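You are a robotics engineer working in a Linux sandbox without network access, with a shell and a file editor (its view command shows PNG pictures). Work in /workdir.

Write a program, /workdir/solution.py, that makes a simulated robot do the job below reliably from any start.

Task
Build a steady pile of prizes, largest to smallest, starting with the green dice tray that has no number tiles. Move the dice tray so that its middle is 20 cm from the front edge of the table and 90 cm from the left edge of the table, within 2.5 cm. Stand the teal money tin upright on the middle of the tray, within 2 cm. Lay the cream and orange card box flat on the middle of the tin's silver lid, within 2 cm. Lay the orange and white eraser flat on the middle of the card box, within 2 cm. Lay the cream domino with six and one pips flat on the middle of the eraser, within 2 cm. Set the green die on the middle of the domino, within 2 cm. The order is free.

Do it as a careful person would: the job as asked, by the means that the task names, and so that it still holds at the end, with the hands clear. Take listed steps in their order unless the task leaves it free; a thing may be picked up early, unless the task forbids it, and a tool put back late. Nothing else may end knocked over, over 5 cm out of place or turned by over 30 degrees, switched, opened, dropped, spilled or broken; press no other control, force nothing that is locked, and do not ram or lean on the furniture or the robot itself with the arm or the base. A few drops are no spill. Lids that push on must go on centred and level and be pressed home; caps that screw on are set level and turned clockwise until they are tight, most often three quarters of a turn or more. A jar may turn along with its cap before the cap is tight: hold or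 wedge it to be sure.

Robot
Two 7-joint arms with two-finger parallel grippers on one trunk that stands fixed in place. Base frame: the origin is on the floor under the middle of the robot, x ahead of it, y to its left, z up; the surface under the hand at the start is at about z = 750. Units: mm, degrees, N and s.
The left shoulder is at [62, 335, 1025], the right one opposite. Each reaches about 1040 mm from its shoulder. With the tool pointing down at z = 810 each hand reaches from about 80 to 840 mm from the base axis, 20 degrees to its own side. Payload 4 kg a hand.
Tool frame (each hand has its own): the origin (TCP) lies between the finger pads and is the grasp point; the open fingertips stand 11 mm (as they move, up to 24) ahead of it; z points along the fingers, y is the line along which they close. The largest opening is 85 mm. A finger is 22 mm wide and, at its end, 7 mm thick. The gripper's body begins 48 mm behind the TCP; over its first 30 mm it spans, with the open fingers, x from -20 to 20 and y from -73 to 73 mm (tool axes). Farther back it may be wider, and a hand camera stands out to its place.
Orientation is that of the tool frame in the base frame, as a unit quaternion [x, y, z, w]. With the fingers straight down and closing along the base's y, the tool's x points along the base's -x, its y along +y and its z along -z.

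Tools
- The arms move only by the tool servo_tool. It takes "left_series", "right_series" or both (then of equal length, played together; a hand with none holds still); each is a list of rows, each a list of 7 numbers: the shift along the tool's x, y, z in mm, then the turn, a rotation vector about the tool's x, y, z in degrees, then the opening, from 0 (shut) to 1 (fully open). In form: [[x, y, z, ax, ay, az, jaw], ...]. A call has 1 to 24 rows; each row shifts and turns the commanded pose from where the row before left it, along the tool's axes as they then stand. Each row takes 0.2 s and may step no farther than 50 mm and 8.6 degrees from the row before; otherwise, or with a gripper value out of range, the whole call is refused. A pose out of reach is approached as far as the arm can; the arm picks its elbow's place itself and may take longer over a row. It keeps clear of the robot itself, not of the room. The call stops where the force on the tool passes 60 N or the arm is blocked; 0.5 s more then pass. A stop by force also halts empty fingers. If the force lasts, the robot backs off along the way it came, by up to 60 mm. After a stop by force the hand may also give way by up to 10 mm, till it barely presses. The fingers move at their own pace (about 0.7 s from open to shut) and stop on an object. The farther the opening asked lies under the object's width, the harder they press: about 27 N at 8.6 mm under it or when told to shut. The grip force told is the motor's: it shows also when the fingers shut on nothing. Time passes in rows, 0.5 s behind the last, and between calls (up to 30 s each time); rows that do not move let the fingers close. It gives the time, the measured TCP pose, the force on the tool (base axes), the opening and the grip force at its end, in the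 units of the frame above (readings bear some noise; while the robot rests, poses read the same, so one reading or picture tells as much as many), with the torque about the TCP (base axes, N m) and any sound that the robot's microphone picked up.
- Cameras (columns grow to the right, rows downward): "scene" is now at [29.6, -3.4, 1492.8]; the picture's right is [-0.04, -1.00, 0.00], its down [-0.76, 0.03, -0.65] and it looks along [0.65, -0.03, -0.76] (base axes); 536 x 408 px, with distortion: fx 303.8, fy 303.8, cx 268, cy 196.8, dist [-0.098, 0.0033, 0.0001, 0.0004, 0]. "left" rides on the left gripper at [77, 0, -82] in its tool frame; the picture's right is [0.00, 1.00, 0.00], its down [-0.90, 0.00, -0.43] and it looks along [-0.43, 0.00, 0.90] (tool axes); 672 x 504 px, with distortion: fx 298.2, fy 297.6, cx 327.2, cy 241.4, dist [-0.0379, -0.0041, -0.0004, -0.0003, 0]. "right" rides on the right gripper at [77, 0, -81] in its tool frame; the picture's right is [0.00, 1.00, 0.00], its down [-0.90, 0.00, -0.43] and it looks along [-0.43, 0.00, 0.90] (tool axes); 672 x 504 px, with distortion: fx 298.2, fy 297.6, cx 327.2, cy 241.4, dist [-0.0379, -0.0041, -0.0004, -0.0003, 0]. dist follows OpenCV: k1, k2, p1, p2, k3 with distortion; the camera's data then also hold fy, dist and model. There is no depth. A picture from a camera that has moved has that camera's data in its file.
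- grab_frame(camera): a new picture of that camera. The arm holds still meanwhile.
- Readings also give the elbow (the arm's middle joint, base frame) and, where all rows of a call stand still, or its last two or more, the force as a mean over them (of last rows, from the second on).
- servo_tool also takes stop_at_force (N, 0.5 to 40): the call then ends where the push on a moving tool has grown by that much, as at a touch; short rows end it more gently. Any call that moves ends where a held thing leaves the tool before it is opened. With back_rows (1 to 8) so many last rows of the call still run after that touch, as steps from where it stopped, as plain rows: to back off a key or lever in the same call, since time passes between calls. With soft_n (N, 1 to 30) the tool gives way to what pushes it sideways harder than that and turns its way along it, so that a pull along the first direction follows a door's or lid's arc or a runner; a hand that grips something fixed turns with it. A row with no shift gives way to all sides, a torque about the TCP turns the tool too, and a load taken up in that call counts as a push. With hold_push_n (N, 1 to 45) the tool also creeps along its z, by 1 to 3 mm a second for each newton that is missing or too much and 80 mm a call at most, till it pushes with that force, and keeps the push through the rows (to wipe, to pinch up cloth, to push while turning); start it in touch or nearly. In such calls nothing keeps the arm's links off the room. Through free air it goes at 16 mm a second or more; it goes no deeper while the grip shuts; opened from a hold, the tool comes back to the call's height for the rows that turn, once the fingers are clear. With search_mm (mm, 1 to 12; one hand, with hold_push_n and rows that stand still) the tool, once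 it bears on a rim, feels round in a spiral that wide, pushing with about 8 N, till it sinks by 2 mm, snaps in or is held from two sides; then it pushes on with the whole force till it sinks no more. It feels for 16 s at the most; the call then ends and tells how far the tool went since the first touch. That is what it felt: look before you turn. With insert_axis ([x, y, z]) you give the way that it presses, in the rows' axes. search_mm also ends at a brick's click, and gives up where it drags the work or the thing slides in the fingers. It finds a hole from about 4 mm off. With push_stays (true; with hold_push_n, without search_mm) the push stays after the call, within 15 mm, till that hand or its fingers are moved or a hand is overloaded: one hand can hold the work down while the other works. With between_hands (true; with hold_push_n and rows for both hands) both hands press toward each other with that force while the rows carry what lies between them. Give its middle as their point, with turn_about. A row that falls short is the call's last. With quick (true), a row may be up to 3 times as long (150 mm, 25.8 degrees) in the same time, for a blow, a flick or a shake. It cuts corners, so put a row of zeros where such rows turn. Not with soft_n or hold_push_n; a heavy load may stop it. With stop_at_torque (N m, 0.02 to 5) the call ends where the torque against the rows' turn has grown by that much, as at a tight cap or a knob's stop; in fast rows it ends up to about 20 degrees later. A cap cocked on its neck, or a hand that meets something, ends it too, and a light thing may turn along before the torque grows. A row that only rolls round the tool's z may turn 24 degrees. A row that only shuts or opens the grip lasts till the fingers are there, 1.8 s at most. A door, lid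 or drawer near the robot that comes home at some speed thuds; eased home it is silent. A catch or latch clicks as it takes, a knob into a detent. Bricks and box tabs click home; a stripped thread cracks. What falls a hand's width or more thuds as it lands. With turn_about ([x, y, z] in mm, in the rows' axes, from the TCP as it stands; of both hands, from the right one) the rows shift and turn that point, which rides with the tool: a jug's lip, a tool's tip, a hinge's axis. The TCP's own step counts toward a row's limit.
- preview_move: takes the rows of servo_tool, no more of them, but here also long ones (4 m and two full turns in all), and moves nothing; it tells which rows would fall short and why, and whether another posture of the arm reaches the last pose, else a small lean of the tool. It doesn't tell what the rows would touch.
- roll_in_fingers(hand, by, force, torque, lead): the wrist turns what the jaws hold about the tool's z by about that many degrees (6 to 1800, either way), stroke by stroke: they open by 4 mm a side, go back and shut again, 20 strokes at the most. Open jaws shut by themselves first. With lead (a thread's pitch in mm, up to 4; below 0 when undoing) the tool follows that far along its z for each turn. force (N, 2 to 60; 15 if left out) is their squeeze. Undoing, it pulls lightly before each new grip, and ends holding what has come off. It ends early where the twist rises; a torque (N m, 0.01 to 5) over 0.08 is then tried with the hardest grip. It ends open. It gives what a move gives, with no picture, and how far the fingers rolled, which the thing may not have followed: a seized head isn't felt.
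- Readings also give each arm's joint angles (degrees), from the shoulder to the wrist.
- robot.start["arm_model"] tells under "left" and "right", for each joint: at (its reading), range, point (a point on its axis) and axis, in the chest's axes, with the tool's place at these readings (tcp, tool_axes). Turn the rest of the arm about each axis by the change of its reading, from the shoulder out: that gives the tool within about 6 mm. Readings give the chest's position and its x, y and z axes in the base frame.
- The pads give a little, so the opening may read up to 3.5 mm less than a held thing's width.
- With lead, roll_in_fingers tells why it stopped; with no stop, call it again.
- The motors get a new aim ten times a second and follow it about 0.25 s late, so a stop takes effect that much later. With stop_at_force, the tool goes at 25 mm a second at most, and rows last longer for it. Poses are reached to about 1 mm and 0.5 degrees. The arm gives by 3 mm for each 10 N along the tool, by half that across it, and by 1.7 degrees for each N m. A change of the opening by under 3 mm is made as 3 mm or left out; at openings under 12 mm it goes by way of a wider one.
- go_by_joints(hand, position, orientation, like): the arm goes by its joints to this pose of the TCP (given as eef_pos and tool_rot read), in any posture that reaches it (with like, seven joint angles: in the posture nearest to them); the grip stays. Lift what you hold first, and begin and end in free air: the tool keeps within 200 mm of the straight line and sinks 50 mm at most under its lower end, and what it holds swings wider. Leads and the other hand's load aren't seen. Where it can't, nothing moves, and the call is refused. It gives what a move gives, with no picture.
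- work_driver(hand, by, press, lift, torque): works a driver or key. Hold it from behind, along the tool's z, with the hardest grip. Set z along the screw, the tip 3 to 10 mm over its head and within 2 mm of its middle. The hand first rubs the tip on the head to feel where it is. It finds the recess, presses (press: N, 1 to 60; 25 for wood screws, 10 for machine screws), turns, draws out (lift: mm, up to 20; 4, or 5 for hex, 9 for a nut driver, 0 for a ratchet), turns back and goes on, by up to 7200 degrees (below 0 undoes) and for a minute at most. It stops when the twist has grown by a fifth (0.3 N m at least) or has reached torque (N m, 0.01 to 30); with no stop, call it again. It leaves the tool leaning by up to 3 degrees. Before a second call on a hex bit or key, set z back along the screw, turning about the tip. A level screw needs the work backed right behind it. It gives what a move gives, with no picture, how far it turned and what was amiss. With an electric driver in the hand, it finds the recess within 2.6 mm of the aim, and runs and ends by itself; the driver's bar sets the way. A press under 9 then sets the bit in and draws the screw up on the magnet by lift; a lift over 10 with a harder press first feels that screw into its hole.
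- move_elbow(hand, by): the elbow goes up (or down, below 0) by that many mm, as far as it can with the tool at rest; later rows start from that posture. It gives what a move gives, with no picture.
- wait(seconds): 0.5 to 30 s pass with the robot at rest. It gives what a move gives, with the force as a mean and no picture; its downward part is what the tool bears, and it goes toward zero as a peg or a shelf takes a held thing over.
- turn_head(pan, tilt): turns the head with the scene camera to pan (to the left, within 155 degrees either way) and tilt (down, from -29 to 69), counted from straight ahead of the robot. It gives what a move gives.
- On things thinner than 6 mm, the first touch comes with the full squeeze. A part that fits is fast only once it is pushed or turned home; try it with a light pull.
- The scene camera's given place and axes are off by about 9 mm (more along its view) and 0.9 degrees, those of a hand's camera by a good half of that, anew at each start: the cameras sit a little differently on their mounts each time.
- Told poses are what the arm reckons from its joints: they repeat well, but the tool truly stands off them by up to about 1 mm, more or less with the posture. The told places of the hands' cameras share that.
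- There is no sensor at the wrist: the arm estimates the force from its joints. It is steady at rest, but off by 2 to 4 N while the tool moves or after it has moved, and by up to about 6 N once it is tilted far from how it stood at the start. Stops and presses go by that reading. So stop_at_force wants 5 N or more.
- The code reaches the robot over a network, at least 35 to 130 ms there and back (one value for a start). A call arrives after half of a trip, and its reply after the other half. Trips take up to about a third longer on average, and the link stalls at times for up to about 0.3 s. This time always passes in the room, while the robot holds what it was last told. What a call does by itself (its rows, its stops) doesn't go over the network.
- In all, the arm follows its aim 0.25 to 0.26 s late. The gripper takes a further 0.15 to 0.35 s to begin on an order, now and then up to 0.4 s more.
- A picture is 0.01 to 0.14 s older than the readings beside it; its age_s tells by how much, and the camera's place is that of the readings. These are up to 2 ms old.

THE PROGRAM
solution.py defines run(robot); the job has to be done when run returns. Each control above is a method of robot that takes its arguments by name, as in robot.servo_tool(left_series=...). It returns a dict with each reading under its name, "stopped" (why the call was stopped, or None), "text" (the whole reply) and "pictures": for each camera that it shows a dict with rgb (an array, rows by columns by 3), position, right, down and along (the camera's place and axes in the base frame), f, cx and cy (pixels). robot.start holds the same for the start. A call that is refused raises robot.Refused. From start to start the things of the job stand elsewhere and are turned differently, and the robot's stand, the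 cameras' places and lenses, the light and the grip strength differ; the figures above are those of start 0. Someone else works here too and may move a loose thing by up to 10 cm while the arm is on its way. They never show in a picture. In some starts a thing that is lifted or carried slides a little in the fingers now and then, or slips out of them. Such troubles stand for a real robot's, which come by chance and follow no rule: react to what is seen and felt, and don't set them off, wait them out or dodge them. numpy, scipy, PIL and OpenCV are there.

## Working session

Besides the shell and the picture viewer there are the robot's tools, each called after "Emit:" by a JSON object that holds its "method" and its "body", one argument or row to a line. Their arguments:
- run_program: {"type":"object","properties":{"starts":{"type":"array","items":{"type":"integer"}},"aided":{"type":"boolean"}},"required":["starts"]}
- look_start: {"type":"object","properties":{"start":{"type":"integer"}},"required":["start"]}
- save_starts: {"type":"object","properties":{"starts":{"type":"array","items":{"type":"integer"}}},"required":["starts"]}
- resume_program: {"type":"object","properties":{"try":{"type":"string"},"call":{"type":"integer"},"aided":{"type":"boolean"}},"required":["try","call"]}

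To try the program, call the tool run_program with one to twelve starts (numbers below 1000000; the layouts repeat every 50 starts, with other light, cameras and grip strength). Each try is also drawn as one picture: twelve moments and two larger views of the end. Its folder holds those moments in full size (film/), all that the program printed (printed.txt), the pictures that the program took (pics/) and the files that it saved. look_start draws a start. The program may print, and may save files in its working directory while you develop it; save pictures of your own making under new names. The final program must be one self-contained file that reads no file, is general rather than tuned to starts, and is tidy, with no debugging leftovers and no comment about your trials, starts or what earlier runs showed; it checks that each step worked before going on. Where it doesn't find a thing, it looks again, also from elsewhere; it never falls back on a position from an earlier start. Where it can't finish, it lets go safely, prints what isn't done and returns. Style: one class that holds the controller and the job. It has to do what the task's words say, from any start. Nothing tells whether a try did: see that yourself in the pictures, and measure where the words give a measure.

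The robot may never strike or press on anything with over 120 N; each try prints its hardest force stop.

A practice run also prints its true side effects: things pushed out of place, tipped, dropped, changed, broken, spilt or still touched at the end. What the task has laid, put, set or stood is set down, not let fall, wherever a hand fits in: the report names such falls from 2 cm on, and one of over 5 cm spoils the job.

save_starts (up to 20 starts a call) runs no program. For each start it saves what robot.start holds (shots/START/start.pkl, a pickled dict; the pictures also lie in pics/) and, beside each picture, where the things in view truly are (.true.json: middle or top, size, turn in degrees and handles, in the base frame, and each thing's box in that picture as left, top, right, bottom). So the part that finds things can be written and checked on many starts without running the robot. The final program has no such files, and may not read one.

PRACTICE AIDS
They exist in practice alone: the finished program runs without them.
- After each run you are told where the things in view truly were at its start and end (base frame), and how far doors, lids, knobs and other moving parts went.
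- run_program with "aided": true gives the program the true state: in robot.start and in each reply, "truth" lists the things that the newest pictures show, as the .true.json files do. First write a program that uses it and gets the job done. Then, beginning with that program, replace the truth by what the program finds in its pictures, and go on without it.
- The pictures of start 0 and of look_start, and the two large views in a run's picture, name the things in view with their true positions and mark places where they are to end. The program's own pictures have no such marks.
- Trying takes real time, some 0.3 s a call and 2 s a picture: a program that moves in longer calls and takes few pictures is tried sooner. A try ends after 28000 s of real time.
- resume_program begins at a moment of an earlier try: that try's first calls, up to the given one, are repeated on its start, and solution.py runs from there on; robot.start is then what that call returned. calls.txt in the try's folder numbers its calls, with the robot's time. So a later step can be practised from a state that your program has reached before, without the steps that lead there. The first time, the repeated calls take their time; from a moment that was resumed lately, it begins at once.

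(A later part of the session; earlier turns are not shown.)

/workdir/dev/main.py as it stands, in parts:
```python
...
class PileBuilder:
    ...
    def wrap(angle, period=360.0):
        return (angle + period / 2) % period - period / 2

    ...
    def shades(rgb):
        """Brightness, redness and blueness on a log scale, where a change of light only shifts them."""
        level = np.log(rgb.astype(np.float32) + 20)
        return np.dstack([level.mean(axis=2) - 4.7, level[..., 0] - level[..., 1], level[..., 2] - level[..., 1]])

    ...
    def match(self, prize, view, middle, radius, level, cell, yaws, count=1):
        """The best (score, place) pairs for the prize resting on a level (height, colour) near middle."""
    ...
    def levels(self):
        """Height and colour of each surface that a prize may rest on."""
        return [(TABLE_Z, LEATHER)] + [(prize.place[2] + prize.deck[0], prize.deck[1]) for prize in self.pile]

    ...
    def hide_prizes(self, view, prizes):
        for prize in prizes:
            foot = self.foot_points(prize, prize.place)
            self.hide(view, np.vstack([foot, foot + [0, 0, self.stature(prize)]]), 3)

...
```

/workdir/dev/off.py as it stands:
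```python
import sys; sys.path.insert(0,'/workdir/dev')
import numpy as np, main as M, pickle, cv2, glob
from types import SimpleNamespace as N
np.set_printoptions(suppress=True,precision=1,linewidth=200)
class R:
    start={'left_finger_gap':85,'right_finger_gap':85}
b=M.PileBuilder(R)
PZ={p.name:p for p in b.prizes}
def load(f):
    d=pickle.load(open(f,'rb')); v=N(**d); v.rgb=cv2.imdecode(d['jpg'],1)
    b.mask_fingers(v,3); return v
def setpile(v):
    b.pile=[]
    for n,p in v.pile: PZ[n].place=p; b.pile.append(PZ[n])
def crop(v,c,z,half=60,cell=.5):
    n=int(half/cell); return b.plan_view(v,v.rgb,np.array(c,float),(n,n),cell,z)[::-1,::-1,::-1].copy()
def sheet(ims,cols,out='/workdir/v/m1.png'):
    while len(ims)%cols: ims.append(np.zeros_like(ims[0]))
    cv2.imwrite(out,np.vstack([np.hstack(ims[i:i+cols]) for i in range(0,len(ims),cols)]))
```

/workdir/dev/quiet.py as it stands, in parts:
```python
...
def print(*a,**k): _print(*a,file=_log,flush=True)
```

Emit:
{"method": "run_program", "body": {
  "starts": [200,220,223,217,211,214],
  "aided": true
}}

```text
start 200: the program ran to its end; ended at 1316 s after 709 calls; force stops 0; side effects: white die was pushed out of place; dice cup was pushed out of place; card box was dropped, not set down; card box doesn't lie flat; picture: runs/025_start200/film.png
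truly, at the start (base frame, mm): dice tray middle [601.0, 150.0, 769.0], turned -90.0 degrees; table front top [565.0, -50.0, 750.0], turned -90.0 degrees; money tin middle [570.0, -272.0, 793.0], turned -90.0 degrees; dice tray top [601.0, 150.0, 756.0], turned -92.0 degrees; card box middle [719.0, -416.0, 760.0], turned -90.0 degrees; money tin lid middle [570.0, -272.0, 835.0], turned -90.0 degrees; eraser middle [866.0, -177.0, 756.0], turned -90.0 degrees; domino middle [786.0, 320.0, 754.0], turned -90.0 degrees; green die middle [967.0, -263.0, 758.0], turned 16.0 degrees; card box tongue middle [668.0, -416.0, 769.0], turned to -7.1 degrees (shut 0.0, open 95.0); card box left tab middle [673.0, -388.0, 760.0], turned to 80.0 degrees (shut 90.0, open 95.0); dice tower middle [630.0, -710.0, 865.0], turned -90.0 degrees; paper drawer middle [628.0, -600.0, 643.0], slid to 0.0 (shut 0.0, open 300.0)
truly, at the end (base frame, mm): dice tray middle [616.0, -50.0, 769.0], turned -90.0 degrees; table front top [565.0, -50.0, 750.0], turned -90.0 degrees; money tin middle [619.0, -51.0, 799.0], turned -90.0 degrees; dice tray top [616.0, -50.0, 756.0], turned -92.0 degrees; card box middle [643.0, -131.0, 789.0], turned -87.0 degrees; money tin lid middle [619.0, -51.0, 841.0], turned -90.0 degrees; eraser middle [866.0, -177.0, 756.0], turned -90.0 degrees; domino middle [786.0, 320.0, 754.0], turned -90.0 degrees
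truly, parts that move: card box tongue turns from 0 (shut) to 95 (open) degrees: -7.1 at the start, -7.1 to -6.6 on the way, -6.6 at the end; card box left tab turns from 90 (shut) to 95 (open) degrees: 80 at the start, 80 to 80 on the way, 80 at the end; paper drawer slides from 0 (shut) to 300 (open) mm: 0 at the start, 0 to 0 on the way, 0 at the end; card box flap turns from 0 (shut) to 90 (open) degrees: 38.8 at the start, 38.8 to 41 on the way, 41 at the end; folded card leaf turns from -50 (shut) to 120 (open) degrees: 0.6 at the start, 0.6 to 0.6 on the way, 0.6 at the end; dice drawer slides from 0 (shut) to 300 (open) mm: 0 at the start, 0 to 0 on the way, 0 at the end; number nine tile turns from 0 (shut) to 118 (open) degrees: -0 at the start, -0 to -0 on the way, -0 at the end; number one tile turns from 0 (shut) to 118 (open) degrees: -0 at the start, -0 to -0 on the way, -0 at the end
Stopped: the card box could not be set in its place. Not piled up: card box, eraser, domino, green die.
DROP card box 75 at [ 27. -82.  39.] tilt 52; transferfail card box; miss card box v28; m; m; m; m; m; m; m; m; m; m; m; m; m; UPSET card box v77 True; slide card box; miss card box v79; m; m; m; m; UPSET card box v83 True; slide card box; miss card box v85; m; m; m; m; UPSET card box v89 True; slide card box; miss card box v91; m; left hand out of:row 1 (row 1: joint ; miss card box v93; m; m; UPSET card box v95 True; slide card box; miss card box v97; m; m; m; m; UPSET card box v101 True; slide card box; miss card box v103; m; left hand out of:row 1 (row 1: joint ; miss card box v105; m; m; UPSET card box v107 True; slide card box; miss card box v109; m; m; m; m; UPSET card box v113 True; slide card box; miss card box v115; m; left hand out of:row 1 (row 1: joint ; miss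 card box v117; m; m; UPSET card box v119 True; slide card box; miss card box v121; m; m; m; m; UPSET card box v125 True; slide card box; miss card box v127; m; left hand out of:row 1 (row 1: joint ; miss card box v129; m; m; UPSET card box v131 True; noslide card box; via card box; pickfail card box; miss card box v

start 220: the program ran to its end; ended at 1856 s after 1065 calls; force stops 0; side effects: domino was dropped, not set down; domino doesn't lie flat; picture: runs/025_start220/film.png
truly, at the start (base frame, mm): dice tray middle [519.0, 235.0, 769.0], turned -90.0 degrees; table front top [465.0, 50.0, 750.0], turned -90.0 degrees; money tin middle [426.0, -202.0, 793.0], turned -90.0 degrees; dice tray top [519.0, 235.0, 756.0], turned -92.0 degrees; card box middle [871.0, -270.0, 760.0], turned -90.0 degrees; money tin lid middle [426.0, -202.0, 835.0], turned -90.0 degrees; eraser middle [723.0, 21.0, 756.0], turned -90.0 degrees; domino middle [677.0, 327.0, 754.0], turned -90.0 degrees; green die middle [733.0, -91.0, 758.0], turned -176.0 degrees; folded card leaf middle [801.0, 203.0, 764.0], turned to 0.6 degrees (shut -50.0, open 120.0); pen cap middle [800.0, 174.0, 756.0], turned 77.0 degrees; folded card middle [808.0, 201.0, 750.0], turned -104.0 degrees; black sketch pen middle [809.0, 231.0, 755.0], turned 77.0 degrees; blue die middle [811.0, 77.0, 759.0], turned -83.0 degrees; dice tower middle [530.0, -610.0, 865.0], turned -90.0 degrees; blue die middle [812.0, 58.0, 759.0], turned -86.0 degrees
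truly, at the end (base frame, mm): dice tray middle [508.0, 50.0, 769.0], turned -92.0 degrees; table front top [465.0, 50.0, 750.0], turned -90.0 degrees; money tin middle [511.0, 50.0, 799.0], turned -91.0 degrees; dice tray top [508.0, 50.0, 756.0], turned -94.0 degrees; card box middle [508.0, 50.0, 857.0], turned -92.0 degrees; money tin lid middle [511.0, 50.0, 841.0], turned -91.0 degrees; eraser middle [505.0, 49.0, 872.0], turned -92.0 degrees; domino middle [564.0, 152.0, 781.0], turned 77.0 degrees; dice tower middle [530.0, -610.0, 865.0], turned -90.0 degrees; score pad middle [450.0, -762.0, 754.0], turned -93.0 degrees
truly, parts that move: folded card leaf turns from -50 (shut) to 120 (open) degrees: 0.6 at the start, 0.6 to 0.6 on the way, 0.6 at the end; dice cage turns from 0 (shut) to 180 (open) degrees: 0 at the start, 0 to 0 on the way, 0 at the end; card box tongue turns from 0 (shut) to 95 (open) degrees: -7.1 at the start, -7.5 to -1.2 on the way, -1.4 at the end; card box flap turns from 0 (shut) to 90 (open) degrees: 38.8 at the start, 29.9 to 43.1 on the way, 41.6 at the end; card box left tab turns from 90 (shut) to 95 (open) degrees: 80 at the start, 80 to 80 on the way, 80 at the end; number nine tile turns from 0 (shut) to 118 (open) degrees: -0 at the start, -0 to -0 on the way, -0 at the end; number eight tile turns from 0 (shut) to 118 (open) degrees: -0 at the start, -0 to -0 on the way, -0 at the end; number seven tile turns from 0 (shut) to 118 (open) degrees: -0 at the start, -0 to -0 on the way, -0 at the end
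Stopped: the domino could not be set in its place. Not piled up: domino, green die.
pickfail dice tray; DROP card box 128 at [ 96. -88.  48.] tilt 0; transferfail card box; miss card box v31; m; m; m; m; m; m; m; m; m; m; m; m; m; UPSET card box v80 True; slide card box; miss card box v82; m; m; m; m; UPSET card box v86 True; slide card box; STOP stopped in row 2 (left hand): the held thing left ; DROP eraser 87 at [208. -29.   6.] tilt 0; transferfail eraser; DROP domino 71 at [ 48. 101.  31.] tilt 72; transferfail domino; miss domino v110; m; m; m; m; m; m; m; m; m; m; m; m; m; UPSET domino v159 True; slide domino; miss domino v161; m; m; m; m; UPSET domino v165 True; slide domino; miss domino v167; m; m; m; m; UPSET domino v171 True; noslide domino; via domino; miss domino v173; pickfail domino; miss domino v174; m; m; m; m; UPSET domino v178 True; noslide domino; via domino; miss domino v180; pickfail domino; miss domino v181; m; m; m; m; UPSET domino v185 True; noslide domino; via domino; miss domino v187; pickfail domino; miss domino v188; m; m; m; m; UPSET domino v192 True; noslide domino; miss domino v194; pickfail domino; miss domino v195; m; m; m; m; UPSET

start 223: the program ran to its end; ended at 2403 s after 1375 calls; force stops 1, the hardest at 60 N; side effects: card on the floor; card on the floor; card on the floor; card on the floor; card on the floor; card on the floor; picture: runs/025_start223/film.png
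truly, at the start (base frame, mm): dice tray middle [564.0, 297.0, 769.0], turned -90.0 degrees; table front top [465.0, 0.0, 750.0], turned -90.0 degrees; money tin middle [352.0, -301.0, 793.0], turned -90.0 degrees; dice tray top [564.0, 297.0, 756.0], turned -92.0 degrees; card box middle [594.0, -178.0, 760.0], turned -90.0 degrees; money tin lid middle [352.0, -301.0, 835.0], turned -90.0 degrees; eraser middle [741.0, 19.0, 756.0], turned -90.0 degrees; domino middle [872.0, 116.0, 754.0], turned -90.0 degrees; green die middle [730.0, -156.0, 758.0], turned 88.0 degrees; card box tongue middle [543.0, -178.0, 769.0], turned to -7.1 degrees (shut 0.0, open 95.0); card box flap middle [542.0, -178.0, 758.0], turned to 38.8 degrees (shut 0.0, open 90.0); card box left tab middle [548.0, -150.0, 760.0], turned to 80.0 degrees (shut 90.0, open 95.0); folded card leaf middle [801.0, 153.0, 764.0], turned to 0.6 degrees (shut -50.0, open 120.0); pen cap middle [800.0, 124.0, 756.0], turned 77.0 degrees; black sketch pen middle [809.0, 181.0, 755.0], turned 77.0 degrees; folded card middle [808.0, 151.0, 750.0], turned -104.0 degrees
truly, at the end (base frame, mm): dice tray middle [519.0, 0.0, 769.0], turned -90.0 degrees; table front top [465.0, 0.0, 750.0], turned -90.0 degrees; money tin middle [519.0, 0.0, 799.0], turned -90.0 degrees; dice tray top [519.0, 0.0, 756.0], turned -92.0 degrees; card box middle [520.0, 1.0, 857.0], turned 90.0 degrees; money tin lid middle [519.0, 0.0, 841.0], turned -90.0 degrees; eraser middle [519.0, 1.0, 872.0], turned -89.0 degrees; domino middle [724.0, 55.0, 754.0], turned -138.0 degrees; green die middle [730.0, -156.0, 758.0], turned 88.0 degrees; playing card middle [372.0, 403.0, 1089.0], turned -42.0 degrees; dice tower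 middle [530.0, -660.0, 865.0], turned -90.0 degrees; white die middle [635.0, 645.0, 758.0], turned -40.0 degrees
truly, parts that move: card box tongue turns from 0 (shut) to 95 (open) degrees: -7.1 at the start, -16.3 to -1.5 on the way, -1.5 at the end; card box flap turns from 0 (shut) to 90 (open) degrees: 38.8 at the start, 35.9 to 43.2 on the way, 36.1 at the end; card box left tab turns from 90 (shut) to 95 (open) degrees: 80 at the start, 80 to 80 on the way, 80 at the end; folded card leaf turns from -50 (shut) to 120 (open) degrees: 0.6 at the start, -3.8 to 46.2 on the way, 1.5 at the end; card box right tab turns from 90 (shut) to 95 (open) degrees: 80 at the start, 80 to 80 on the way, 80 at the end; dice cage turns from 0 (shut) to 180 (open) degrees: 0 at the start, 0 to 0 on the way, 0 at the end; number nine tile turns from 0 (shut) to 118 (open) degrees: -0 at the start, -0 to -0 on the way, -0 at the end; number eight tile turns from 0 (shut) to 118 (open) degrees: -0 at the start, -0 to -0 on the way, -0 at the end
Stopped: the domino could not be set in its place. Not piled up: domino, green die.
DROP card box 119 at [  47. -107.   48.] tilt 0; transferfail card box; miss card box v28; m; m; m; m; m; m; m; m; m; m; m; m; m; UPSET card box v77 True; slide card box; miss card box v79; m; m; m; m; UPSET card box v83 True; slide card box; miss card box v85; m; m; m; m; UPSET card box v89 True; slide card box; miss card box v91; m; m; m; m; UPSET card box v95 True; slide card box; miss card box v97; m; m; m; m; UPSET card box v101 True; slide card box; miss card box v103; m; m; m; m; UPSET card box v107 True; slide card box; miss card box v109; m; m; m; m; UPSET card box v113 True; slide card box; heard:thud; DROP eraser 84 at [66. 17. 12.] tilt 180; transferfail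 eraser; noslide eraser; aside card box; via card box; aside eraser; slide eraser; via eraser; heard:thud; DROP domino 95 at [208.  54.   4.] tilt 180; transferfail domino; miss domino v156; m; m; m; m; m; m; m; m; m; m; m; m; m; UPSET domino v205 True; noslide domino; miss domino v207; pickfail domino; miss domino v208; m; m; m; m; UPSET domino v212 True; slide domino; miss domino v214; m; m; m; m; UPSET domino v218 True;

start 217: the program ran to its end; ended at 2887 s after 1698 calls; force stops 0; side effects: green die was dropped, not set down; picture: runs/025_start217/film.png
truly, at the start (base frame, mm): dice tray middle [474.0, 218.0, 769.0], turned -90.0 degrees; table front top [515.0, 50.0, 750.0], turned -90.0 degrees; money tin middle [607.0, -188.0, 793.0], turned -90.0 degrees; dice tray top [474.0, 218.0, 756.0], turned -92.0 degrees; card box middle [907.0, -253.0, 760.0], turned -90.0 degrees; money tin lid middle [607.0, -188.0, 835.0], turned -90.0 degrees; eraser middle [842.0, -139.0, 756.0], turned -90.0 degrees; domino middle [692.0, 296.0, 754.0], turned -90.0 degrees; green die middle [909.0, -98.0, 758.0], turned -147.0 degrees; card box tongue middle [857.0, -253.0, 769.0], turned to -7.1 degrees (shut 0.0, open 95.0)
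truly, at the end (base frame, mm): dice tray middle [562.0, 51.0, 769.0], turned -90.0 degrees; table front top [515.0, 50.0, 750.0], turned -90.0 degrees; money tin middle [562.0, 54.0, 799.0], turned -90.0 degrees; dice tray top [562.0, 51.0, 756.0], turned -92.0 degrees; card box middle [563.0, 55.0, 857.0], turned -90.0 degrees; money tin lid middle [562.0, 54.0, 841.0], turned -90.0 degrees; eraser middle [559.0, 55.0, 872.0], turned 88.0 degrees; domino middle [560.0, 54.0, 882.0], turned 88.0 degrees; green die middle [650.0, 15.0, 796.0], turned -166.0 degrees; dice tower middle [580.0, -610.0, 865.0], turned -90.0 degrees
truly, parts that move: card box tongue turns from 0 (shut) to 95 (open) degrees: -7.1 at the start, -7.1 to -2.2 on the way, -2.2 at the end; dice cage turns from 0 (shut) to 180 (open) degrees: 0 at the start, 0 to 0 on the way, 0 at the end; paper drawer slides from 0 (shut) to 300 (open) mm: 0 at the start, 0 to 0 on the way, 0 at the end; card box flap turns from 0 (shut) to 90 (open) degrees: 38.8 at the start, 33.7 to 41.2 on the way, 41.1 at the end; number nine tile turns from 0 (shut) to 118 (open) degrees: -0 at the start, -0 to -0 on the way, -0 at the end; folded card leaf turns from -50 (shut) to 120 (open) degrees: 0.6 at the start, 0.6 to 0.6 on the way, 0.6 at the end; dice drawer slides from 0 (shut) to 300 (open) mm: 0 at the start, 0 to 0 on the way, 0 at the end; card box left tab turns from 90 (shut) to 95 (open) degrees: 80 at the start, 80 to 80 on the way, 80 at the end
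Stopped: the green die could not be set in its place. Not piled up: green die.
DROP card box 120 at [ 97.2 -76.9  48. ] tilt 0; transferfail card box; miss card box v28; m; m; m; m; m; m; m; m; m; m; m; m; m; UPSET card box v77 True; slide card box; miss card box v79; off card box; via card box; DROP eraser 117 at [195.2 -68.9   6. ] tilt 180; transferfail eraser; heard:thud; DROP domino 119 at [54.2  5.1 10. ] tilt 0; transferfail domino; noslide domino; aside eraser; via eraser; aside domino; noslide domino; aside card box; via card box; aside domino; slide domino; via domino; pickfail domino; via domino; miss domino v130; right hand out o:row 13 (row 13: join; STOP refused: row 1 steps farther than a row can; nothi; transferfail domino; via domino; heard:thud; DROP green die 98 at [ 84.2 -36.9  46. ] tilt 0; transferfail green die; miss green die v162; m; slide green die; miss green die v166; m; m; m; m; m; m; m; m; m; m; m; m; m; m; UPSET green die v216 True; aside domino; via domino; miss domino v219; m; aside green die; miss green die v222; m; m; m; m; m; m; m; m; m; m; m; m; m; m; m; UPSET green die v280 True; aside domino; via domino; miss domino v283;

start 211: the program ran to its end; ended at 2641 s after 1603 calls; force stops 0; side effects: none; picture: runs/025_start211/film.png
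truly, at the start (base frame, mm): dice tray middle [594.0, 301.0, 769.0], turned -90.0 degrees; table front top [465.0, 0.0, 750.0], turned -90.0 degrees; money tin middle [595.0, -183.0, 793.0], turned -90.0 degrees; dice tray top [594.0, 301.0, 756.0], turned -92.0 degrees; card box middle [739.0, -421.0, 760.0], turned -90.0 degrees; money tin lid middle [595.0, -183.0, 835.0], turned -90.0 degrees; eraser middle [864.0, 121.0, 756.0], turned -90.0 degrees; domino middle [748.0, 269.0, 754.0], turned -90.0 degrees; green die middle [804.0, -344.0, 758.0], turned -9.0 degrees; card box tongue middle [688.0, -421.0, 769.0], turned to -7.1 degrees (shut 0.0, open 95.0); card box left tab middle [693.0, -393.0, 760.0], turned to 80.0 degrees (shut 90.0, open 95.0); card box flap middle [687.0, -421.0, 758.0], turned to 38.8 degrees (shut 0.0, open 90.0); dice tower middle [530.0, -660.0, 865.0], turned -90.0 degrees; folded card leaf middle [801.0, 153.0, 764.0], turned to 0.6 degrees (shut -50.0, open 120.0); pen cap middle [800.0, 124.0, 756.0], turned 77.0 degrees; black sketch pen middle [809.0, 181.0, 755.0], turned 77.0 degrees
truly, at the end (base frame, mm): dice tray middle [519.0, 3.0, 769.0], turned -90.0 degrees; table front top [465.0, 0.0, 750.0], turned -90.0 degrees; money tin middle [517.0, 4.0, 799.0], turned -90.0 degrees; dice tray top [519.0, 3.0, 756.0], turned -92.0 degrees; card box middle [519.0, 4.0, 857.0], turned -90.0 degrees; money tin lid middle [517.0, 4.0, 841.0], turned -90.0 degrees; eraser middle [519.0, 2.0, 872.0], turned -90.0 degrees; domino middle [519.0, 3.0, 882.0], turned -89.0 degrees; green die middle [553.0, -43.0, 855.0], turned 4.0 degrees; dice tower middle [530.0, -660.0, 865.0], turned -90.0 degrees; white die middle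 [635.0, 645.0, 758.0], turned -40.0 degrees
truly, parts that move: card box tongue turns from 0 (shut) to 95 (open) degrees: -7.1 at the start, -7.1 to -3 on the way, -3 at the end; card box left tab turns from 90 (shut) to 95 (open) degrees: 80 at the start, 80 to 80 on the way, 80 at the end; card box flap turns from 0 (shut) to 90 (open) degrees: 38.8 at the start, 37.8 to 40.2 on the way, 40.2 at the end; folded card leaf turns from -50 (shut) to 120 (open) degrees: 0.6 at the start, 0.6 to 0.6 on the way, 0.6 at the end; paper drawer slides from 0 (shut) to 300 (open) mm: 0 at the start, 0 to 0 on the way, 0 at the end; dice cage turns from 0 (shut) to 180 (open) degrees: 0 at the start, 0 to 0 on the way, 0 at the end; number nine tile turns from 0 (shut) to 118 (open) degrees: -0 at the start, -0 to -0 on the way, -0 at the end; number eight tile turns from 0 (shut) to 118 (open) degrees: -0 at the start, -0 to -0 on the way, -0 at the end
Stopped: the green die was not found. Not piled up: green die.
DROP card box 60 at [ 30. -78.  40.] tilt 90; transferfail card box; miss card box v28; m; m; m; m; m; m; m; m; m; m; m; m; m; UPSET card box v77 True; aside money tin; via money tin; aside card box; miss card box v83; m; m; m; m; UPSET card box v87 True; slide card box; via card box; DROP eraser 122 at [124.  46.   6.] tilt 0; transferfail eraser; heard:thud; DROP domino 103 at [67. 78. 10.] tilt 0; transferfail domino; slide domino; via domino; DROP green die 56 at [ 39. -44. 105.] tilt 0; transferfail green die; miss green die v138; m; m; m; m; m; m; m; m; m; m; m; m; m; UPSET green die v187 True; aside domino; via domino; aside green die; miss green die v193; m; m; m; m; UPSET green die v197 True; aside eraser; via eraser; pickfail eraser; via eraser; aside green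 die; miss green die v207; m; m; m; m; UPSET green die v211 True; aside card box; via card box; aside green die; miss green die v217; m; m; m; m; UPSET green die v221 True; aside money tin; via money tin; aside green die; miss green die v227; m; m; m; m; UPSET green die v231 False; miss green die v244; m; m; m; m; m; m; m

start 214: the program ran to its end; ended at 1016 s after 654 calls; force stops 0; side effects: card box was dropped, not set down; card box doesn't lie flat; picture: runs/025_start214/film.png
truly, at the start (base frame, mm): dice tray middle [468.0, 222.0, 769.0], turned -90.0 degrees; table front top [365.0, 50.0, 750.0], turned -90.0 degrees; money tin middle [273.0, -186.0, 793.0], turned -90.0 degrees; dice tray top [468.0, 222.0, 756.0], turned -92.0 degrees; card box middle [714.0, -417.0, 760.0], turned -90.0 degrees; money tin lid middle [273.0, -186.0, 835.0], turned -90.0 degrees; eraser middle [606.0, 94.0, 756.0], turned -90.0 degrees; domino middle [752.0, 392.0, 754.0], turned -90.0 degrees; green die middle [769.0, -55.0, 758.0], turned 165.0 degrees; card box left tab middle [668.0, -389.0, 760.0], turned to 80.0 degrees (shut 90.0, open 95.0); card box tongue middle [663.0, -417.0, 769.0], turned to -7.1 degrees (shut 0.0, open 95.0); folded card leaf middle [701.0, 203.0, 764.0], turned to 0.6 degrees (shut -50.0, open 120.0); pen cap middle [700.0, 174.0, 756.0], turned 77.0 degrees; blue die middle [711.0, 77.0, 759.0], turned -83.0 degrees; blue die middle [712.0, 58.0, 759.0], turned -86.0 degrees; dice tower middle [430.0, -610.0, 865.0], turned -90.0 degrees
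truly, at the end (base frame, mm): dice tray middle [419.0, 50.0, 769.0], turned -90.0 degrees; table front top [365.0, 50.0, 750.0], turned -90.0 degrees; money tin middle [642.0, -137.0, 793.0], turned -90.0 degrees; dice tray top [419.0, 50.0, 756.0], turned -92.0 degrees; card box middle [444.0, -38.0, 784.0], turned 87.0 degrees; money tin lid middle [642.0, -137.0, 835.0], turned -90.0 degrees; eraser middle [606.0, 94.0, 756.0], turned -90.0 degrees; domino middle [752.0, 392.0, 754.0], turned -90.0 degrees; green die middle [769.0, -55.0, 758.0], turned 165.0 degrees; dice tower middle [430.0, -610.0, 865.0], turned -90.0 degrees; white die middle [535.0, 695.0, 758.0], turned -40.0 degrees; coin middle [485.0, -722.0, 751.0], turned -10.0 degrees; sand glass middle [550.0, -770.0, 812.0], turned -90.0 degrees; coin middle [460.0, -750.0, 751.0], turned -90.0 degrees; white die middle [500.0, 750.0, 758.0], turned -78.0 degrees; score pad middle [350.0, -762.0, 754.0], turned -93.0 degrees
truly, parts that move: card box left tab turns from 90 (shut) to 95 (open) degrees: 80 at the start, 80 to 80 on the way, 80 at the end; card box tongue turns from 0 (shut) to 95 (open) degrees: -7.1 at the start, -7.1 to -3 on the way, -3.9 at the end; folded card leaf turns from -50 (shut) to 120 (open) degrees: 0.6 at the start, 0.6 to 0.6 on the way, 0.6 at the end; dice cage turns from 0 (shut) to 180 (open) degrees: 0 at the start, 0 to 0 on the way, 0 at the end; card box flap turns from 0 (shut) to 90 (open) degrees: 38.8 at the start, 24 to 39 on the way, 24.7 at the end; number nine tile turns from 0 (shut) to 118 (open) degrees: -0 at the start, -0 to -0 on the way, -0 at the end; number eight tile turns from 0 (shut) to 118 (open) degrees: -0 at the start, -0 to -0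 on the way, -0 at the end; number seven tile turns from 0 (shut) to 118 (open) degrees: -0 at the start, -0 to -0 on the way, -0 at the end
Stopped: the dice tray was not found. Not piled up: dice tray, money tin, card box, eraser, domino, green die.
DROP card box 79 at [ 24. -89.  34.] tilt 144; transferfail card box; miss card box v28; m; m; m; m; m; m; m; m; m; m; m; m; m; UPSET card box v77 True; aside money tin; via money tin; aside card box; miss card box v83; m; m; m; m; UPSET card box v87 True; miss dice tray v89; m; m; m; m; m; m; m; m; m; m; m; m; m; m; m; m; m; m; m; m; m; m
```

```bash
cd /workdir; for r in 200 223 220; do echo == $r; grep -E "^(upset|slide|DROP)" runs/025_start$r/log.txt | sed -e 's/  */ /g' -e 's/array//g' -e "s/'name'.*'centre'//" -e "s/'size[^]]*\]//" -e "s/'foot.*//" | cut -c1-150 | head -$([ $r = 200 ] && echo 5 || echo 24); done
```

```text
== 200
DROP card box 75 {: [643.0, -131.0, 789.0], , 'yaw': -87.0, 'tilt': 52, 
upset card box v 77 [729.7 869.9 750. 270. ] {: [643.0, -131.0, 789.0], , 'yaw': -87.0, 'tilt': 52, 
slide card box inf ('left', 165, 45, 0, ([729.7, 869.9, 783.6, 270. ]), ([702.2, 822.3, 750. , 270. ]))
upset card box v 83 [692.2 867.4 750. 270. ] {: [643.0, -131.0, 789.0], , 'yaw': -87.0, 'tilt': 52, 
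slide card box inf ('left', 165, 40, 0, ([692.2, 867.4, 783.6, 270. ]), ([712.2, 832.7, 750. , 270. ]))
== 223
DROP card box 119 {: [563.0, -106.0, 798.0], , 'yaw': -90.0, 'tilt': 0, 
upset card box v 77 [ 563. -126.8 750. 0. ] {: [563.0, -106.0, 798.0], , 'yaw': -90.0, 'tilt': 0, 
slide card box inf ('right', 15, 0, 0, ([ 563. , -126.8, 783.6, 0. ]), ([ 563. , -181.8, 750. , 0. ]))
upset card box v 83 [ 563. -166.8 750. 0. ] {: [568.0, -138.0, 782.0], , 'yaw': -90.0, 'tilt': 50, 
slide card box inf ('right', 15, 0, 0, ([ 563. , -166.8, 783.6, 0. ]), ([ 543. , -201.4, 750. , 0. ]))
upset card box v 89 [ 563. -171.8 750. 0. ] {: [568.0, -136.0, 783.0], , 'yaw': -90.0, 'tilt': 52, 
slide card box inf ('right', 45, 0, 0, ([ 563. , -171.8, 783.6, 0. ]), ([ 543. , -206.4, 750. , 0. ]))
upset card box v 95 [ 563. -169.3 750. 0. ] {: [568.0, -134.0, 784.0], , 'yaw': -90.0, 'tilt': 58, 
slide card box inf ('right', 345, 0, 0, ([ 563. , -169.3, 783.6, 0. ]), ([ 543. , -203.9, 750. , 0. ]))
upset card box v 101 [ 563. -169.3 750. 0. ] {: [568.0, -134.0, 784.0], , 'yaw': -90.0, 'tilt': 58, 
slide card box inf ('right', 15, 10, 0, ([ 563. , -169.3, 783.6, 0. ]), ([ 543. , -203.9, 750. , 0. ]))
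upset card box v 107 [ 563. -169.3 750. 0. ] {: [568.0, -134.0, 784.0], , 'yaw': -90.0, 'tilt': 59, 
slide card box inf ('right', 75, 0, 0, ([ 563. , -169.3, 783.6, 0. ]), ([ 543. , -203.9, 750. , 0. ]))
upset card box v 113 [ 568. -149.3 750. 0. ] {: [568.0, -148.0, 784.0], , 'yaw': 23.0, 'tilt': 90, 
slide card box inf ('right', 315, 0, 0, ([ 568. , -149.3, 783.6, 0. ]), ([ 568. , -204.3, 750. , 0. ]))
DROP eraser 84 {: [582.0, 18.0, 762.0], , 'yaw': -66.0, 'tilt': 180, 
slide eraser 280.0 None
slide eraser 280.0 ('left', 210, 40, 0, ([580.5, 17.4, 756. , 23. ]), ([580.5, 72.4, 756. , 23. ]))
DROP domino 95 {: [724.0, 55.0, 754.0], , 'yaw': -138.0, 'tilt': 180, 
upset domino v 205 [859.7 27.5 750. 190. ] {: [724.0, 55.0, 754.0], , 'yaw': -138.0, 'tilt': 180, 
slide domino inf None
upset domino v 212 [823.7 138.5 750. 170. ] {: [724.0, 55.0, 754.0], , 'yaw': -138.0, 'tilt': 180, 
slide domino inf ('left', 180, 30, 0, ([823.7, 138.5, 761.2, 170. ]), ([878.7, 138.5, 750. , 170. ]))
upset domino v 218 [820.7 147.5 750. 170. ] {: [724.0, 55.0, 754.0], , 'yaw': -138.0, 'tilt': 180, 
== 220
DROP card box 128 {: [612.0, -37.0, 798.0], , 'yaw': -90.0, 'tilt': 0, 
upset card box v 80 [624.8 -39.4 750. 0. ] {: [612.0, -37.0, 798.0], , 'yaw': -90.0, 'tilt': 0, 
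slide card box inf ('right', 30, 5, 0, ([624.8, -39.4, 783.6, 0. ]), ([679.8, -39.4, 750. , 0. ]))
upset card box v 86 [637.3 -36.9 750. 0. ] {: [639.0, -36.0, 780.0], , 'yaw': -91.0, 'tilt': 27, 
slide card box inf ('right', 0, 0, 0, ([637.3, -36.9, 783.6, 0. ]), ([664.8, -84.5, 750. , 0. ]))
DROP eraser 87 {: [724.0, 22.0, 756.0], , 'yaw': -91.0, 'tilt': 0, 
DROP domino 71 {: [564.0, 152.0, 781.0], , 'yaw': 77.0, 'tilt': 72, 
upset domino v 159 [862.5 54.1 750. 190. ] {: [564.0, 152.0, 781.0], , 'yaw': 77.0, 'tilt': 72, 
slide domino inf ('left', 150, 45, 0, ([862.5, 54.1, 761.2, 190. ]), ([814.8, 26.6, 750. , 190. ]))
upset domino v 165 [865.5 54.1 750. 190. ] {: [564.0, 152.0, 781.0], , 'yaw': 77.0, 'tilt': 72, 
slide domino inf ('left', 150, 55, 0, ([865.5, 54.1, 761.2, 190. ]), ([817.8, 26.6, 750. , 190. ]))
upset domino v 171 [957. 78.1 750. 10. ] {: [564.0, 152.0, 781.0], , 'yaw': 77.0, 'tilt': 72, 
slide domino inf None
upset domino v 178 [958.5 84.1 750. 10. ] {: [564.0, 152.0, 781.0], , 'yaw': 77.0, 'tilt': 72, 
slide domino inf None
upset domino v 185 [958.5 84.1 750. 10. ] {: [564.0, 152.0, 781.0], , 'yaw': 77.0, 'tilt': 72, 
slide domino inf None
upset domino v 192 [955.5 82.6 750. 190. ] {: [564.0, 152.0, 781.0], , 'yaw': 77.0, 'tilt': 72, 
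slide domino inf None
upset domino v 199 [958.5 81.1 750. 190. ] {: [564.0, 152.0, 781.0], , 'yaw': 77.0, 'tilt': 72, 
slide domino inf None
upset domino v 206 [958.5 84.1 750. 10. ] {: [564.0, 152.0, 781.0], , 'yaw': 77.0, 'tilt': 72, 
slide domino inf None
upset domino v 213 [958.5 84.1 750. 10. ] {: [564.0, 152.0, 781.0], , 'yaw': 77.0, 'tilt': 72, 
```

```bash
cd /workdir; cat > t31.py <<'E'
import sys; sys.path.insert(0,'dev')
from off import *
ims=[]
for r,n,name,half in (('025_start223',156,'domino',50),('025_start220',110,'domino',50),('025_start220',161,'domino',50),('025_start220',174,'domino',50),('025_start217',162,'green die',60),('025_start211',138,'green die',60),('025_start214',89,'card box',170),('025_start200',28,'card box',120)):
    v=load(f'runs/{r}/v{n:03d}.pkl'); t=v.T[name]; print(r,t,v.origin)
    ims.append(cv2.resize(crop(v,t['centre'][:2],t['centre'][2],half,half/160),(321,321)))
sheet(ims,4)
E
timeout 100 python3 t31.py
```

```text
025_start223 {'name': 'domino', 'centre': [724.0, 55.0, 754.0], 'size': [48.0, 24.0, 8.0], 'yaw': -138.0, 'tilt': 180, 'foot_top_z': [750.0, 758.0]} [ 610.9   27.2 1062. ]
025_start220 {'name': 'domino', 'centre': [564.0, 152.0, 781.0], 'size': [48.0, 24.0, 8.0], 'yaw': 77.0, 'tilt': 72, 'foot_top_z': [756.0, 805.0]} [ 531.7  107.9 1057.9]
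025_start220 {'name': 'domino', 'centre': [564.0, 152.0, 781.0], 'size': [48.0, 24.0, 8.0], 'yaw': 77.0, 'tilt': 72, 'foot_top_z': [756.0, 805.0]} [ 806.8   71.4 1046.6]
025_start220 {'name': 'domino', 'centre': [564.0, 152.0, 781.0], 'size': [48.0, 24.0, 8.0], 'yaw': 77.0, 'tilt': 72, 'foot_top_z': [756.0, 805.0]} [ 852.3  105.6 1033.3]
025_start217 {'name': 'green die', 'centre': [650.0, 15.0, 796.0], 'size': [16.0, 16.0, 16.0], 'yaw': -166.0, 'tilt': 0, 'foot_top_z': [788.0, 804.0]} [ 655.5   12.4 1068.8]
025_start211 {'name': 'green die', 'centre': [555.0, -41.0, 855.0], 'size': [16.0, 16.0, 16.0], 'yaw': 4.0, 'tilt': 0, 'foot_top_z': [847.0, 863.0]} [ 554.9  -42.5 1154.6]
025_start214 {'name': 'card box', 'centre': [444.0, -38.0, 784.0], 'size': [68.0, 92.0, 20.0], 'yaw': 87.0, 'tilt': 144, 'foot_top_z': [756.0, 812.0]} [ 419.3   47.3 1087.9]
025_start200 {'name': 'card box', 'centre': [643.0, -131.0, 789.0], 'size': [68.0, 92.0, 20.0], 'yaw': -87.0, 'tilt': 52, 'foot_top_z': [756.0, 822.0]} [ 643.9 -128.3 1074.2]
```

View /workdir/v/m1.png

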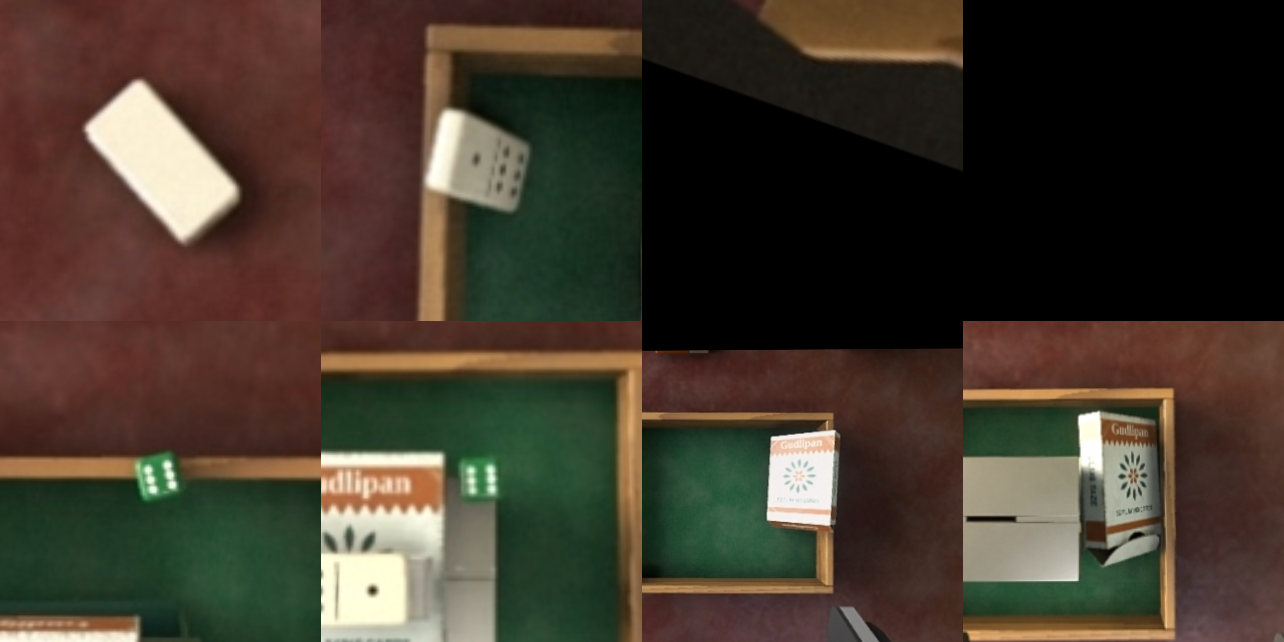

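```bash
cd /workdir; cat > t32.py <<'E'
import sys,time,itertools; sys.path.insert(0,'dev')
from off import *
def tipped(prize, axis, tilt):
    cos,sin=np.cos(np.radians(tilt)),np.sin(np.radians(tilt))
    scale=np.ones(2); scale[axis]=cos+sin*prize.size[2]/prize.size[axis]
    face=[(*(np.array(box)*np.tile(scale,2)),colour) for *box,colour in prize.face]
    h=sin*prize.size[axis]*(0.5+0.5*sin**4)+cos*prize.size[2]
    if tilt==0: h+=38*axis
    return N(**{**vars(prize),'size':(*(prize.size[:2]*scale),h),'face':face,'inner':None})
C=[('025_start200',28,'card box'),('024_start200',28,'card box'),('025_start223',28,'card box'),('025_start223',79,'card box'),('025_start223',91,'card box'),('025_start223',109,'card box'),('025_start220',82,'card box'),('025_start214',28,'card box'),('025_start214',83,'card box'),('025_start211',28,'card box'),('025_start211',83,'card box'),('025_start220',110,'domino'),('025_start223',156,'domino'),('025_start217',166,'green die'),('025_start211',138,'green die')]
part=int(sys.argv[1])
for r,n0,name in C[part::2]:
    V=[load(f'runs/{r}/v{n:03d}.pkl') for n in range(n0,n0+5)]; t=[v.T[name] for v in V if name in v.T][0]
    for p in b.prizes: p.place=None; p.upset=False
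    setpile(V[0]); p=PZ[name]
    print(r,n0,name,t['centre'],t['tilt'],t['yaw'])
    for v in V:
        b.hide_prizes(v,b.pile[1:]); g=np.array([*v.origin[:2],750,0]); hits=[]
        for ax,tl in itertools.product((0,1),(0,30,55,90)):
            sh=tipped(p,ax,tl)
            for lev in b.levels()[:2]:
                hits+=[(round(float(s),2),ax,tl,int(lev[0]),np.r_[pl[:2]-t['centre'][:2],b.wrap(pl[3]-t['yaw']-90,180)].round().astype(int).tolist()) for s,pl in b.match(sh,v,g,140,lev,p.grain,range(0,360,10),count=2)]
        hits.sort(reverse=True)
        fp=[h for h in hits if np.hypot(*h[4][:2])>45]
        print('    nadir',round(np.linalg.norm(g[:2]-t['centre'][:2])),hits[0],'FP',fp[0][:3] if fp else None)
E
(timeout 560 python3 t32.py 0 > o0.txt 2>&1 &  timeout 560 python3 t32.py 1 > o1.txt 2>&1; wait); cat o0.txt o1.txt
```

```text
025_start200 28 card box [643.0, -131.0, 789.0] 52 -87.0
    nadir 3 (0.44, 1, 0, 750, [28, -2, -3]) FP (0.34, 1, 90)
    nadir 90 (0.44, 1, 55, 756, [2, 13, -3]) FP (0.35, 0, 90)
    nadir 90 (0.44, 1, 30, 750, [-230, 95, -3]) FP (0.44, 1, 30)
    nadir 92 (0.43, 1, 90, 750, [1, 2, -3]) FP (0.25, 1, 55)
    nadir 86 (0.48, 1, 55, 750, [2, -16, -3]) FP (0.35, 1, 0)
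025_start223 28 card box [563.0, -106.0, 798.0] 0 -90.0
    nadir 4 (0.69, 1, 90, 750, [1, -23, 0]) FP (0.36, 1, 30)
    nadir 88 (0.63, 1, 90, 750, [3, -24, 0]) FP (0.4, 0, 90)
    nadir 92 (0.66, 1, 90, 750, [-2, -24, 0]) FP (0.55, 0, 55)
    nadir 86 (0.69, 1, 90, 750, [1, -19, 0]) FP (0.33, 0, 0)
    nadir 93 (0.73, 1, 0, 750, [2, -1, 0]) FP (0.37, 1, 0)
025_start223 91 card box [568.0, -134.0, 784.0] 58 -90.0
    nadir 42 (0.56, 0, 90, 750, [-16, -24, 80]) FP (0.27, 1, 0)
    nadir 91 (0.53, 1, 90, 750, [10, -20, 0]) FP (0.35, 0, 90)
    nadir 105 (0.58, 0, 90, 750, [-34, -23, 80]) FP (0.51, 1, 90)
    nadir 50 (0.55, 0, 90, 750, [-14, 0, 80]) FP (0.23, 1, 90)
    nadir 131 (0.6, 0, 90, 750, [-16, -45, 80]) FP (0.6, 0, 90)
025_start220 82 card box [639.0, -36.0, 780.0] 27 -91.0
    nadir 13 (0.78, 0, 55, 750, [2, -1, 1]) FP (0.33, 1, 90)
    nadir 75 (0.78, 1, 30, 750, [3, 0, 1]) FP (0.4, 1, 90)
    nadir 103 (0.74, 0, 30, 750, [12, -2, 1]) FP (0.32, 1, 90)
    nadir 87 (0.76, 0, 55, 750, [2, 6, 1]) FP (0.34, 1, 0)
    nadir 94 (0.74, 0, 55, 750, [2, -8, 1]) FP (0.3, 1, 90)
025_start214 83 card box [444.0, -38.0, 784.0] 144 87.0
    nadir 24 (0.49, 1, 55, 750, [25, -4, 3]) FP (0.4, 1, 90)
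    nadir 111 (0.5, 1, 90, 750, [177, -141, -87]) FP (0.5, 1, 90)
    nadir 71 (0.58, 0, 90, 750, [-182, 61, 3]) FP (0.58, 0, 90)
    nadir 79 (0.54, 1, 30, 750, [27, -3, 3]) FP (0.37, 1, 90)
    nadir 106 (0.49, 0, 90, 756, [7, -6, 83]) FP (0.36, 1, 90)
025_start211 83 card box [546.0, -75.0, 790.0] 90 31.0
    nadir 3 (0.71, 1, 90, 756, [-2, -1, 59]) FP (0.4, 0, 90)
    nadir 90 (0.73, 1, 90, 756, [-2, -1, 59]) FP (0.51, 1, 0)
    nadir 89 (0.66, 1, 90, 756, [4, -1, 59]) FP (0.58, 0, 55)
    nadir 87 (0.51, 1, 90, 750, [3, -3, 59]) FP (0.36, 0, 90)
    nadir 92 (0.64, 1, 90, 756, [-2, 0, 59]) FP (0.4, 0, 90)
025_start223 156 domino [724.0, 55.0, 754.0] 180 -138.0
    nadir 117 (0.86, 1, 30, 750, [-7, -2, -2]) FP (0.46, 0, 90)
    nadir 36 (0.88, 1, 30, 750, [-2, -2, -2]) FP (0.71, 1, 0)
    nadir 205 (0.44, 0, 90, 750, [-132, 65, -42]) FP (0.44, 0, 90)
    nadir 129 (0.88, 0, 30, 750, [-3, 2, -2]) FP (0.41, 0, 90)
    nadir 162 (0.83, 1, 30, 750, [-5, -5, -2]) FP (0.38, 1, 55)
025_start211 138 green die [555.0, -41.0, 855.0] 0 4.0
    nadir 1 (0.25, 1, 55, 756, [7, -18, 86]) FP (0.22, 1, 55)
    nadir 89 (0.21, 1, 55, 756, [11, -18, 86]) FP (0.19, 1, 55)
    nadir 90 (0.56, 0, 30, 756, [30, 1, -4]) FP (0.35, 1, 0)
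    nadir 89 (0.59, 1, 90, 756, [2, -30, -4]) FP (0.25, 1, 55)
    nadir 91 (0.23, 1, 55, 756, [8, -21, 86]) FP (0.22, 1, 55)
024_start200 28 card box [634.0, -141.0, 785.0] 141 87.0
    nadir 16 (0.54, 0, 90, 750, [9, -17, -77]) FP (0.39, 0, 55)
    nadir 95 (0.48, 0, 90, 750, [21, -15, -77]) FP (0.41, 0, 55)
    nadir 87 (0.57, 0, 90, 750, [-3, -17, -77]) FP (0.45, 1, 30)
    nadir 106 (0.58, 1, 55, 750, [26, -4, 3]) FP (0.24, 0, 90)
    nadir 74 (0.53, 1, 55, 750, [27, -9, 3]) FP (0.38, 0, 55)
025_start223 79 card box [568.0, -138.0, 782.0] 50 -90.0
    nadir 10 (0.57, 0, 90, 750, [-16, -12, 80]) FP (0.25, 1, 55)
    nadir 84 (0.52, 1, 90, 750, [8, -14, 0]) FP (0.38, 0, 90)
    nadir 97 (0.59, 0, 90, 750, [-34, -12, 80]) FP (0.56, 0, 55)
    nadir 97 (0.58, 0, 90, 750, [9, 32, -90]) FP (0.22, 1, 0)
    nadir 82 (0.59, 0, 90, 750, [-14, -36, 80]) FP (0.31, 1, 30)
025_start223 109 card box [568.0, -148.0, 784.0] 90 23.0
    nadir 25 (0.74, 1, 90, 750, [3, -1, 67]) FP (0.33, 0, 55)
    nadir 86 (0.72, 1, 90, 750, [3, -1, 67]) FP (0.37, 0, 90)
    nadir 99 (0.7, 1, 90, 750, [4, -2, 67]) FP (0.49, 1, 90)
    nadir 66 (0.63, 1, 90, 750, [3, -2, 67]) FP (0.32, 1, 30)
    nadir 113 (0.6, 1, 90, 750, [3, 0, 67]) FP (0.26, 1, 0)
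025_start214 28 card box [444.0, -38.0, 784.0] 144 87.0
    nadir 23 (0.56, 0, 0, 750, [30, -5, 3]) FP (0.39, 0, 55)
    nadir 108 (0.5, 1, 55, 750, [40, -3, 3]) FP (0.41, 0, 55)
    nadir 75 (0.63, 0, 0, 750, [35, -3, 3]) FP (0.61, 1, 90)
    nadir 108 (0.6, 1, 30, 750, [27, -4, 3]) FP (0.37, 1, 90)
    nadir 76 (0.52, 1, 55, 750, [32, -9, 3]) FP (0.37, 1, 90)
025_start211 28 card box [546.0, -75.0, 790.0] 90 26.0
    nadir 24 (0.62, 1, 90, 756, [-1, -1, 64]) FP (0.24, 1, 90)
    nadir 94 (0.59, 1, 90, 756, [-1, -1, 64]) FP (0.38, 1, 90)
    nadir 92 (0.57, 1, 90, 756, [-2, 1, 64]) FP (0.49, 1, 0)
    nadir 114 (0.48, 1, 90, 750, [4, -3, 64]) FP (0.27, 1, 30)
    nadir 65 (0.55, 1, 90, 756, [-2, 0, 64]) FP (0.24, 1, 90)
025_start220 110 domino [564.0, 152.0, 781.0] 72 77.0
    nadir 55 (0.53, 0, 55, 750, [-148, -103, 13]) FP (0.53, 0, 55)
    nadir 72 (0.47, 1, 90, 750, [-1, 9, 13]) FP (0.25, 0, 90)
    nadir 129 (0.69, 0, 55, 756, [-105, -151, 13]) FP (0.69, 0, 55)
    nadir 56 (0.37, 1, 90, 750, [25, 16, 3]) FP (0.33, 1, 90)
    nadir 137 (0.6, 0, 55, 750, [-149, -108, 13]) FP (0.6, 0, 55)
025_start217 166 green die [650.0, 15.0, 796.0] 0 -166.0
    nadir 94 (0.59, 1, 90, 756, [-22, 3, -84]) FP (0.19, 0, 55)
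    nadir 15 (0.33, 1, 55, 750, [-82, 136, -14]) FP (0.33, 1, 55)
    nadir 104 (0.47, 1, 90, 756, [-14, -1, -74]) FP (0.31, 1, 0)
    nadir 76 (0.51, 1, 0, 750, [1, 1, -14]) FP (0.34, 1, 55)
    nadir 92 (0.34, 1, 55, 750, [0, -8, -74]) FP (0.26, 1, 0)
```

```bash
cd /workdir; cat > t33.py <<'E'
import sys,time,itertools; sys.path.insert(0,'dev')
from off import *
ims=[]
C=[('025_start200',28,'card box'),('025_start223',91,'card box'),('025_start214',83,'card box'),('025_start211',28,'card box'),('025_start220',110,'domino'),('020_start217',33,'eraser'),('017_start220',165,'eraser'),('023_start217',61,'domino')]
for r,n,name in C:
    v=load(f'runs/{r}/v{n:03d}.pkl'); t=v.T[name]
    im=crop(v,t['centre'][:2],775,110,.7); s=b.shades(cv2.GaussianBlur(im[...,::-1],(0,0),1))
    ref=np.median(b.shades(v.rgb)[...,0][v.clear>0])
    light=s[...,0]-ref; warm=s[...,1]-s[...,2]
    w=cv2.applyColorMap(np.clip(warm*170,0,255).astype(np.uint8),cv2.COLORMAP_JET); w[light<0.4]=0
    ims.append((im,w))
sheet([i for i,_ in ims[:4]]+[w for _,w in ims[:4]]+[i for i,_ in ims[4:]]+[w for _,w in ims[4:]],4)
E
timeout 100 python3 t33.py
```

```text
(no output)
```

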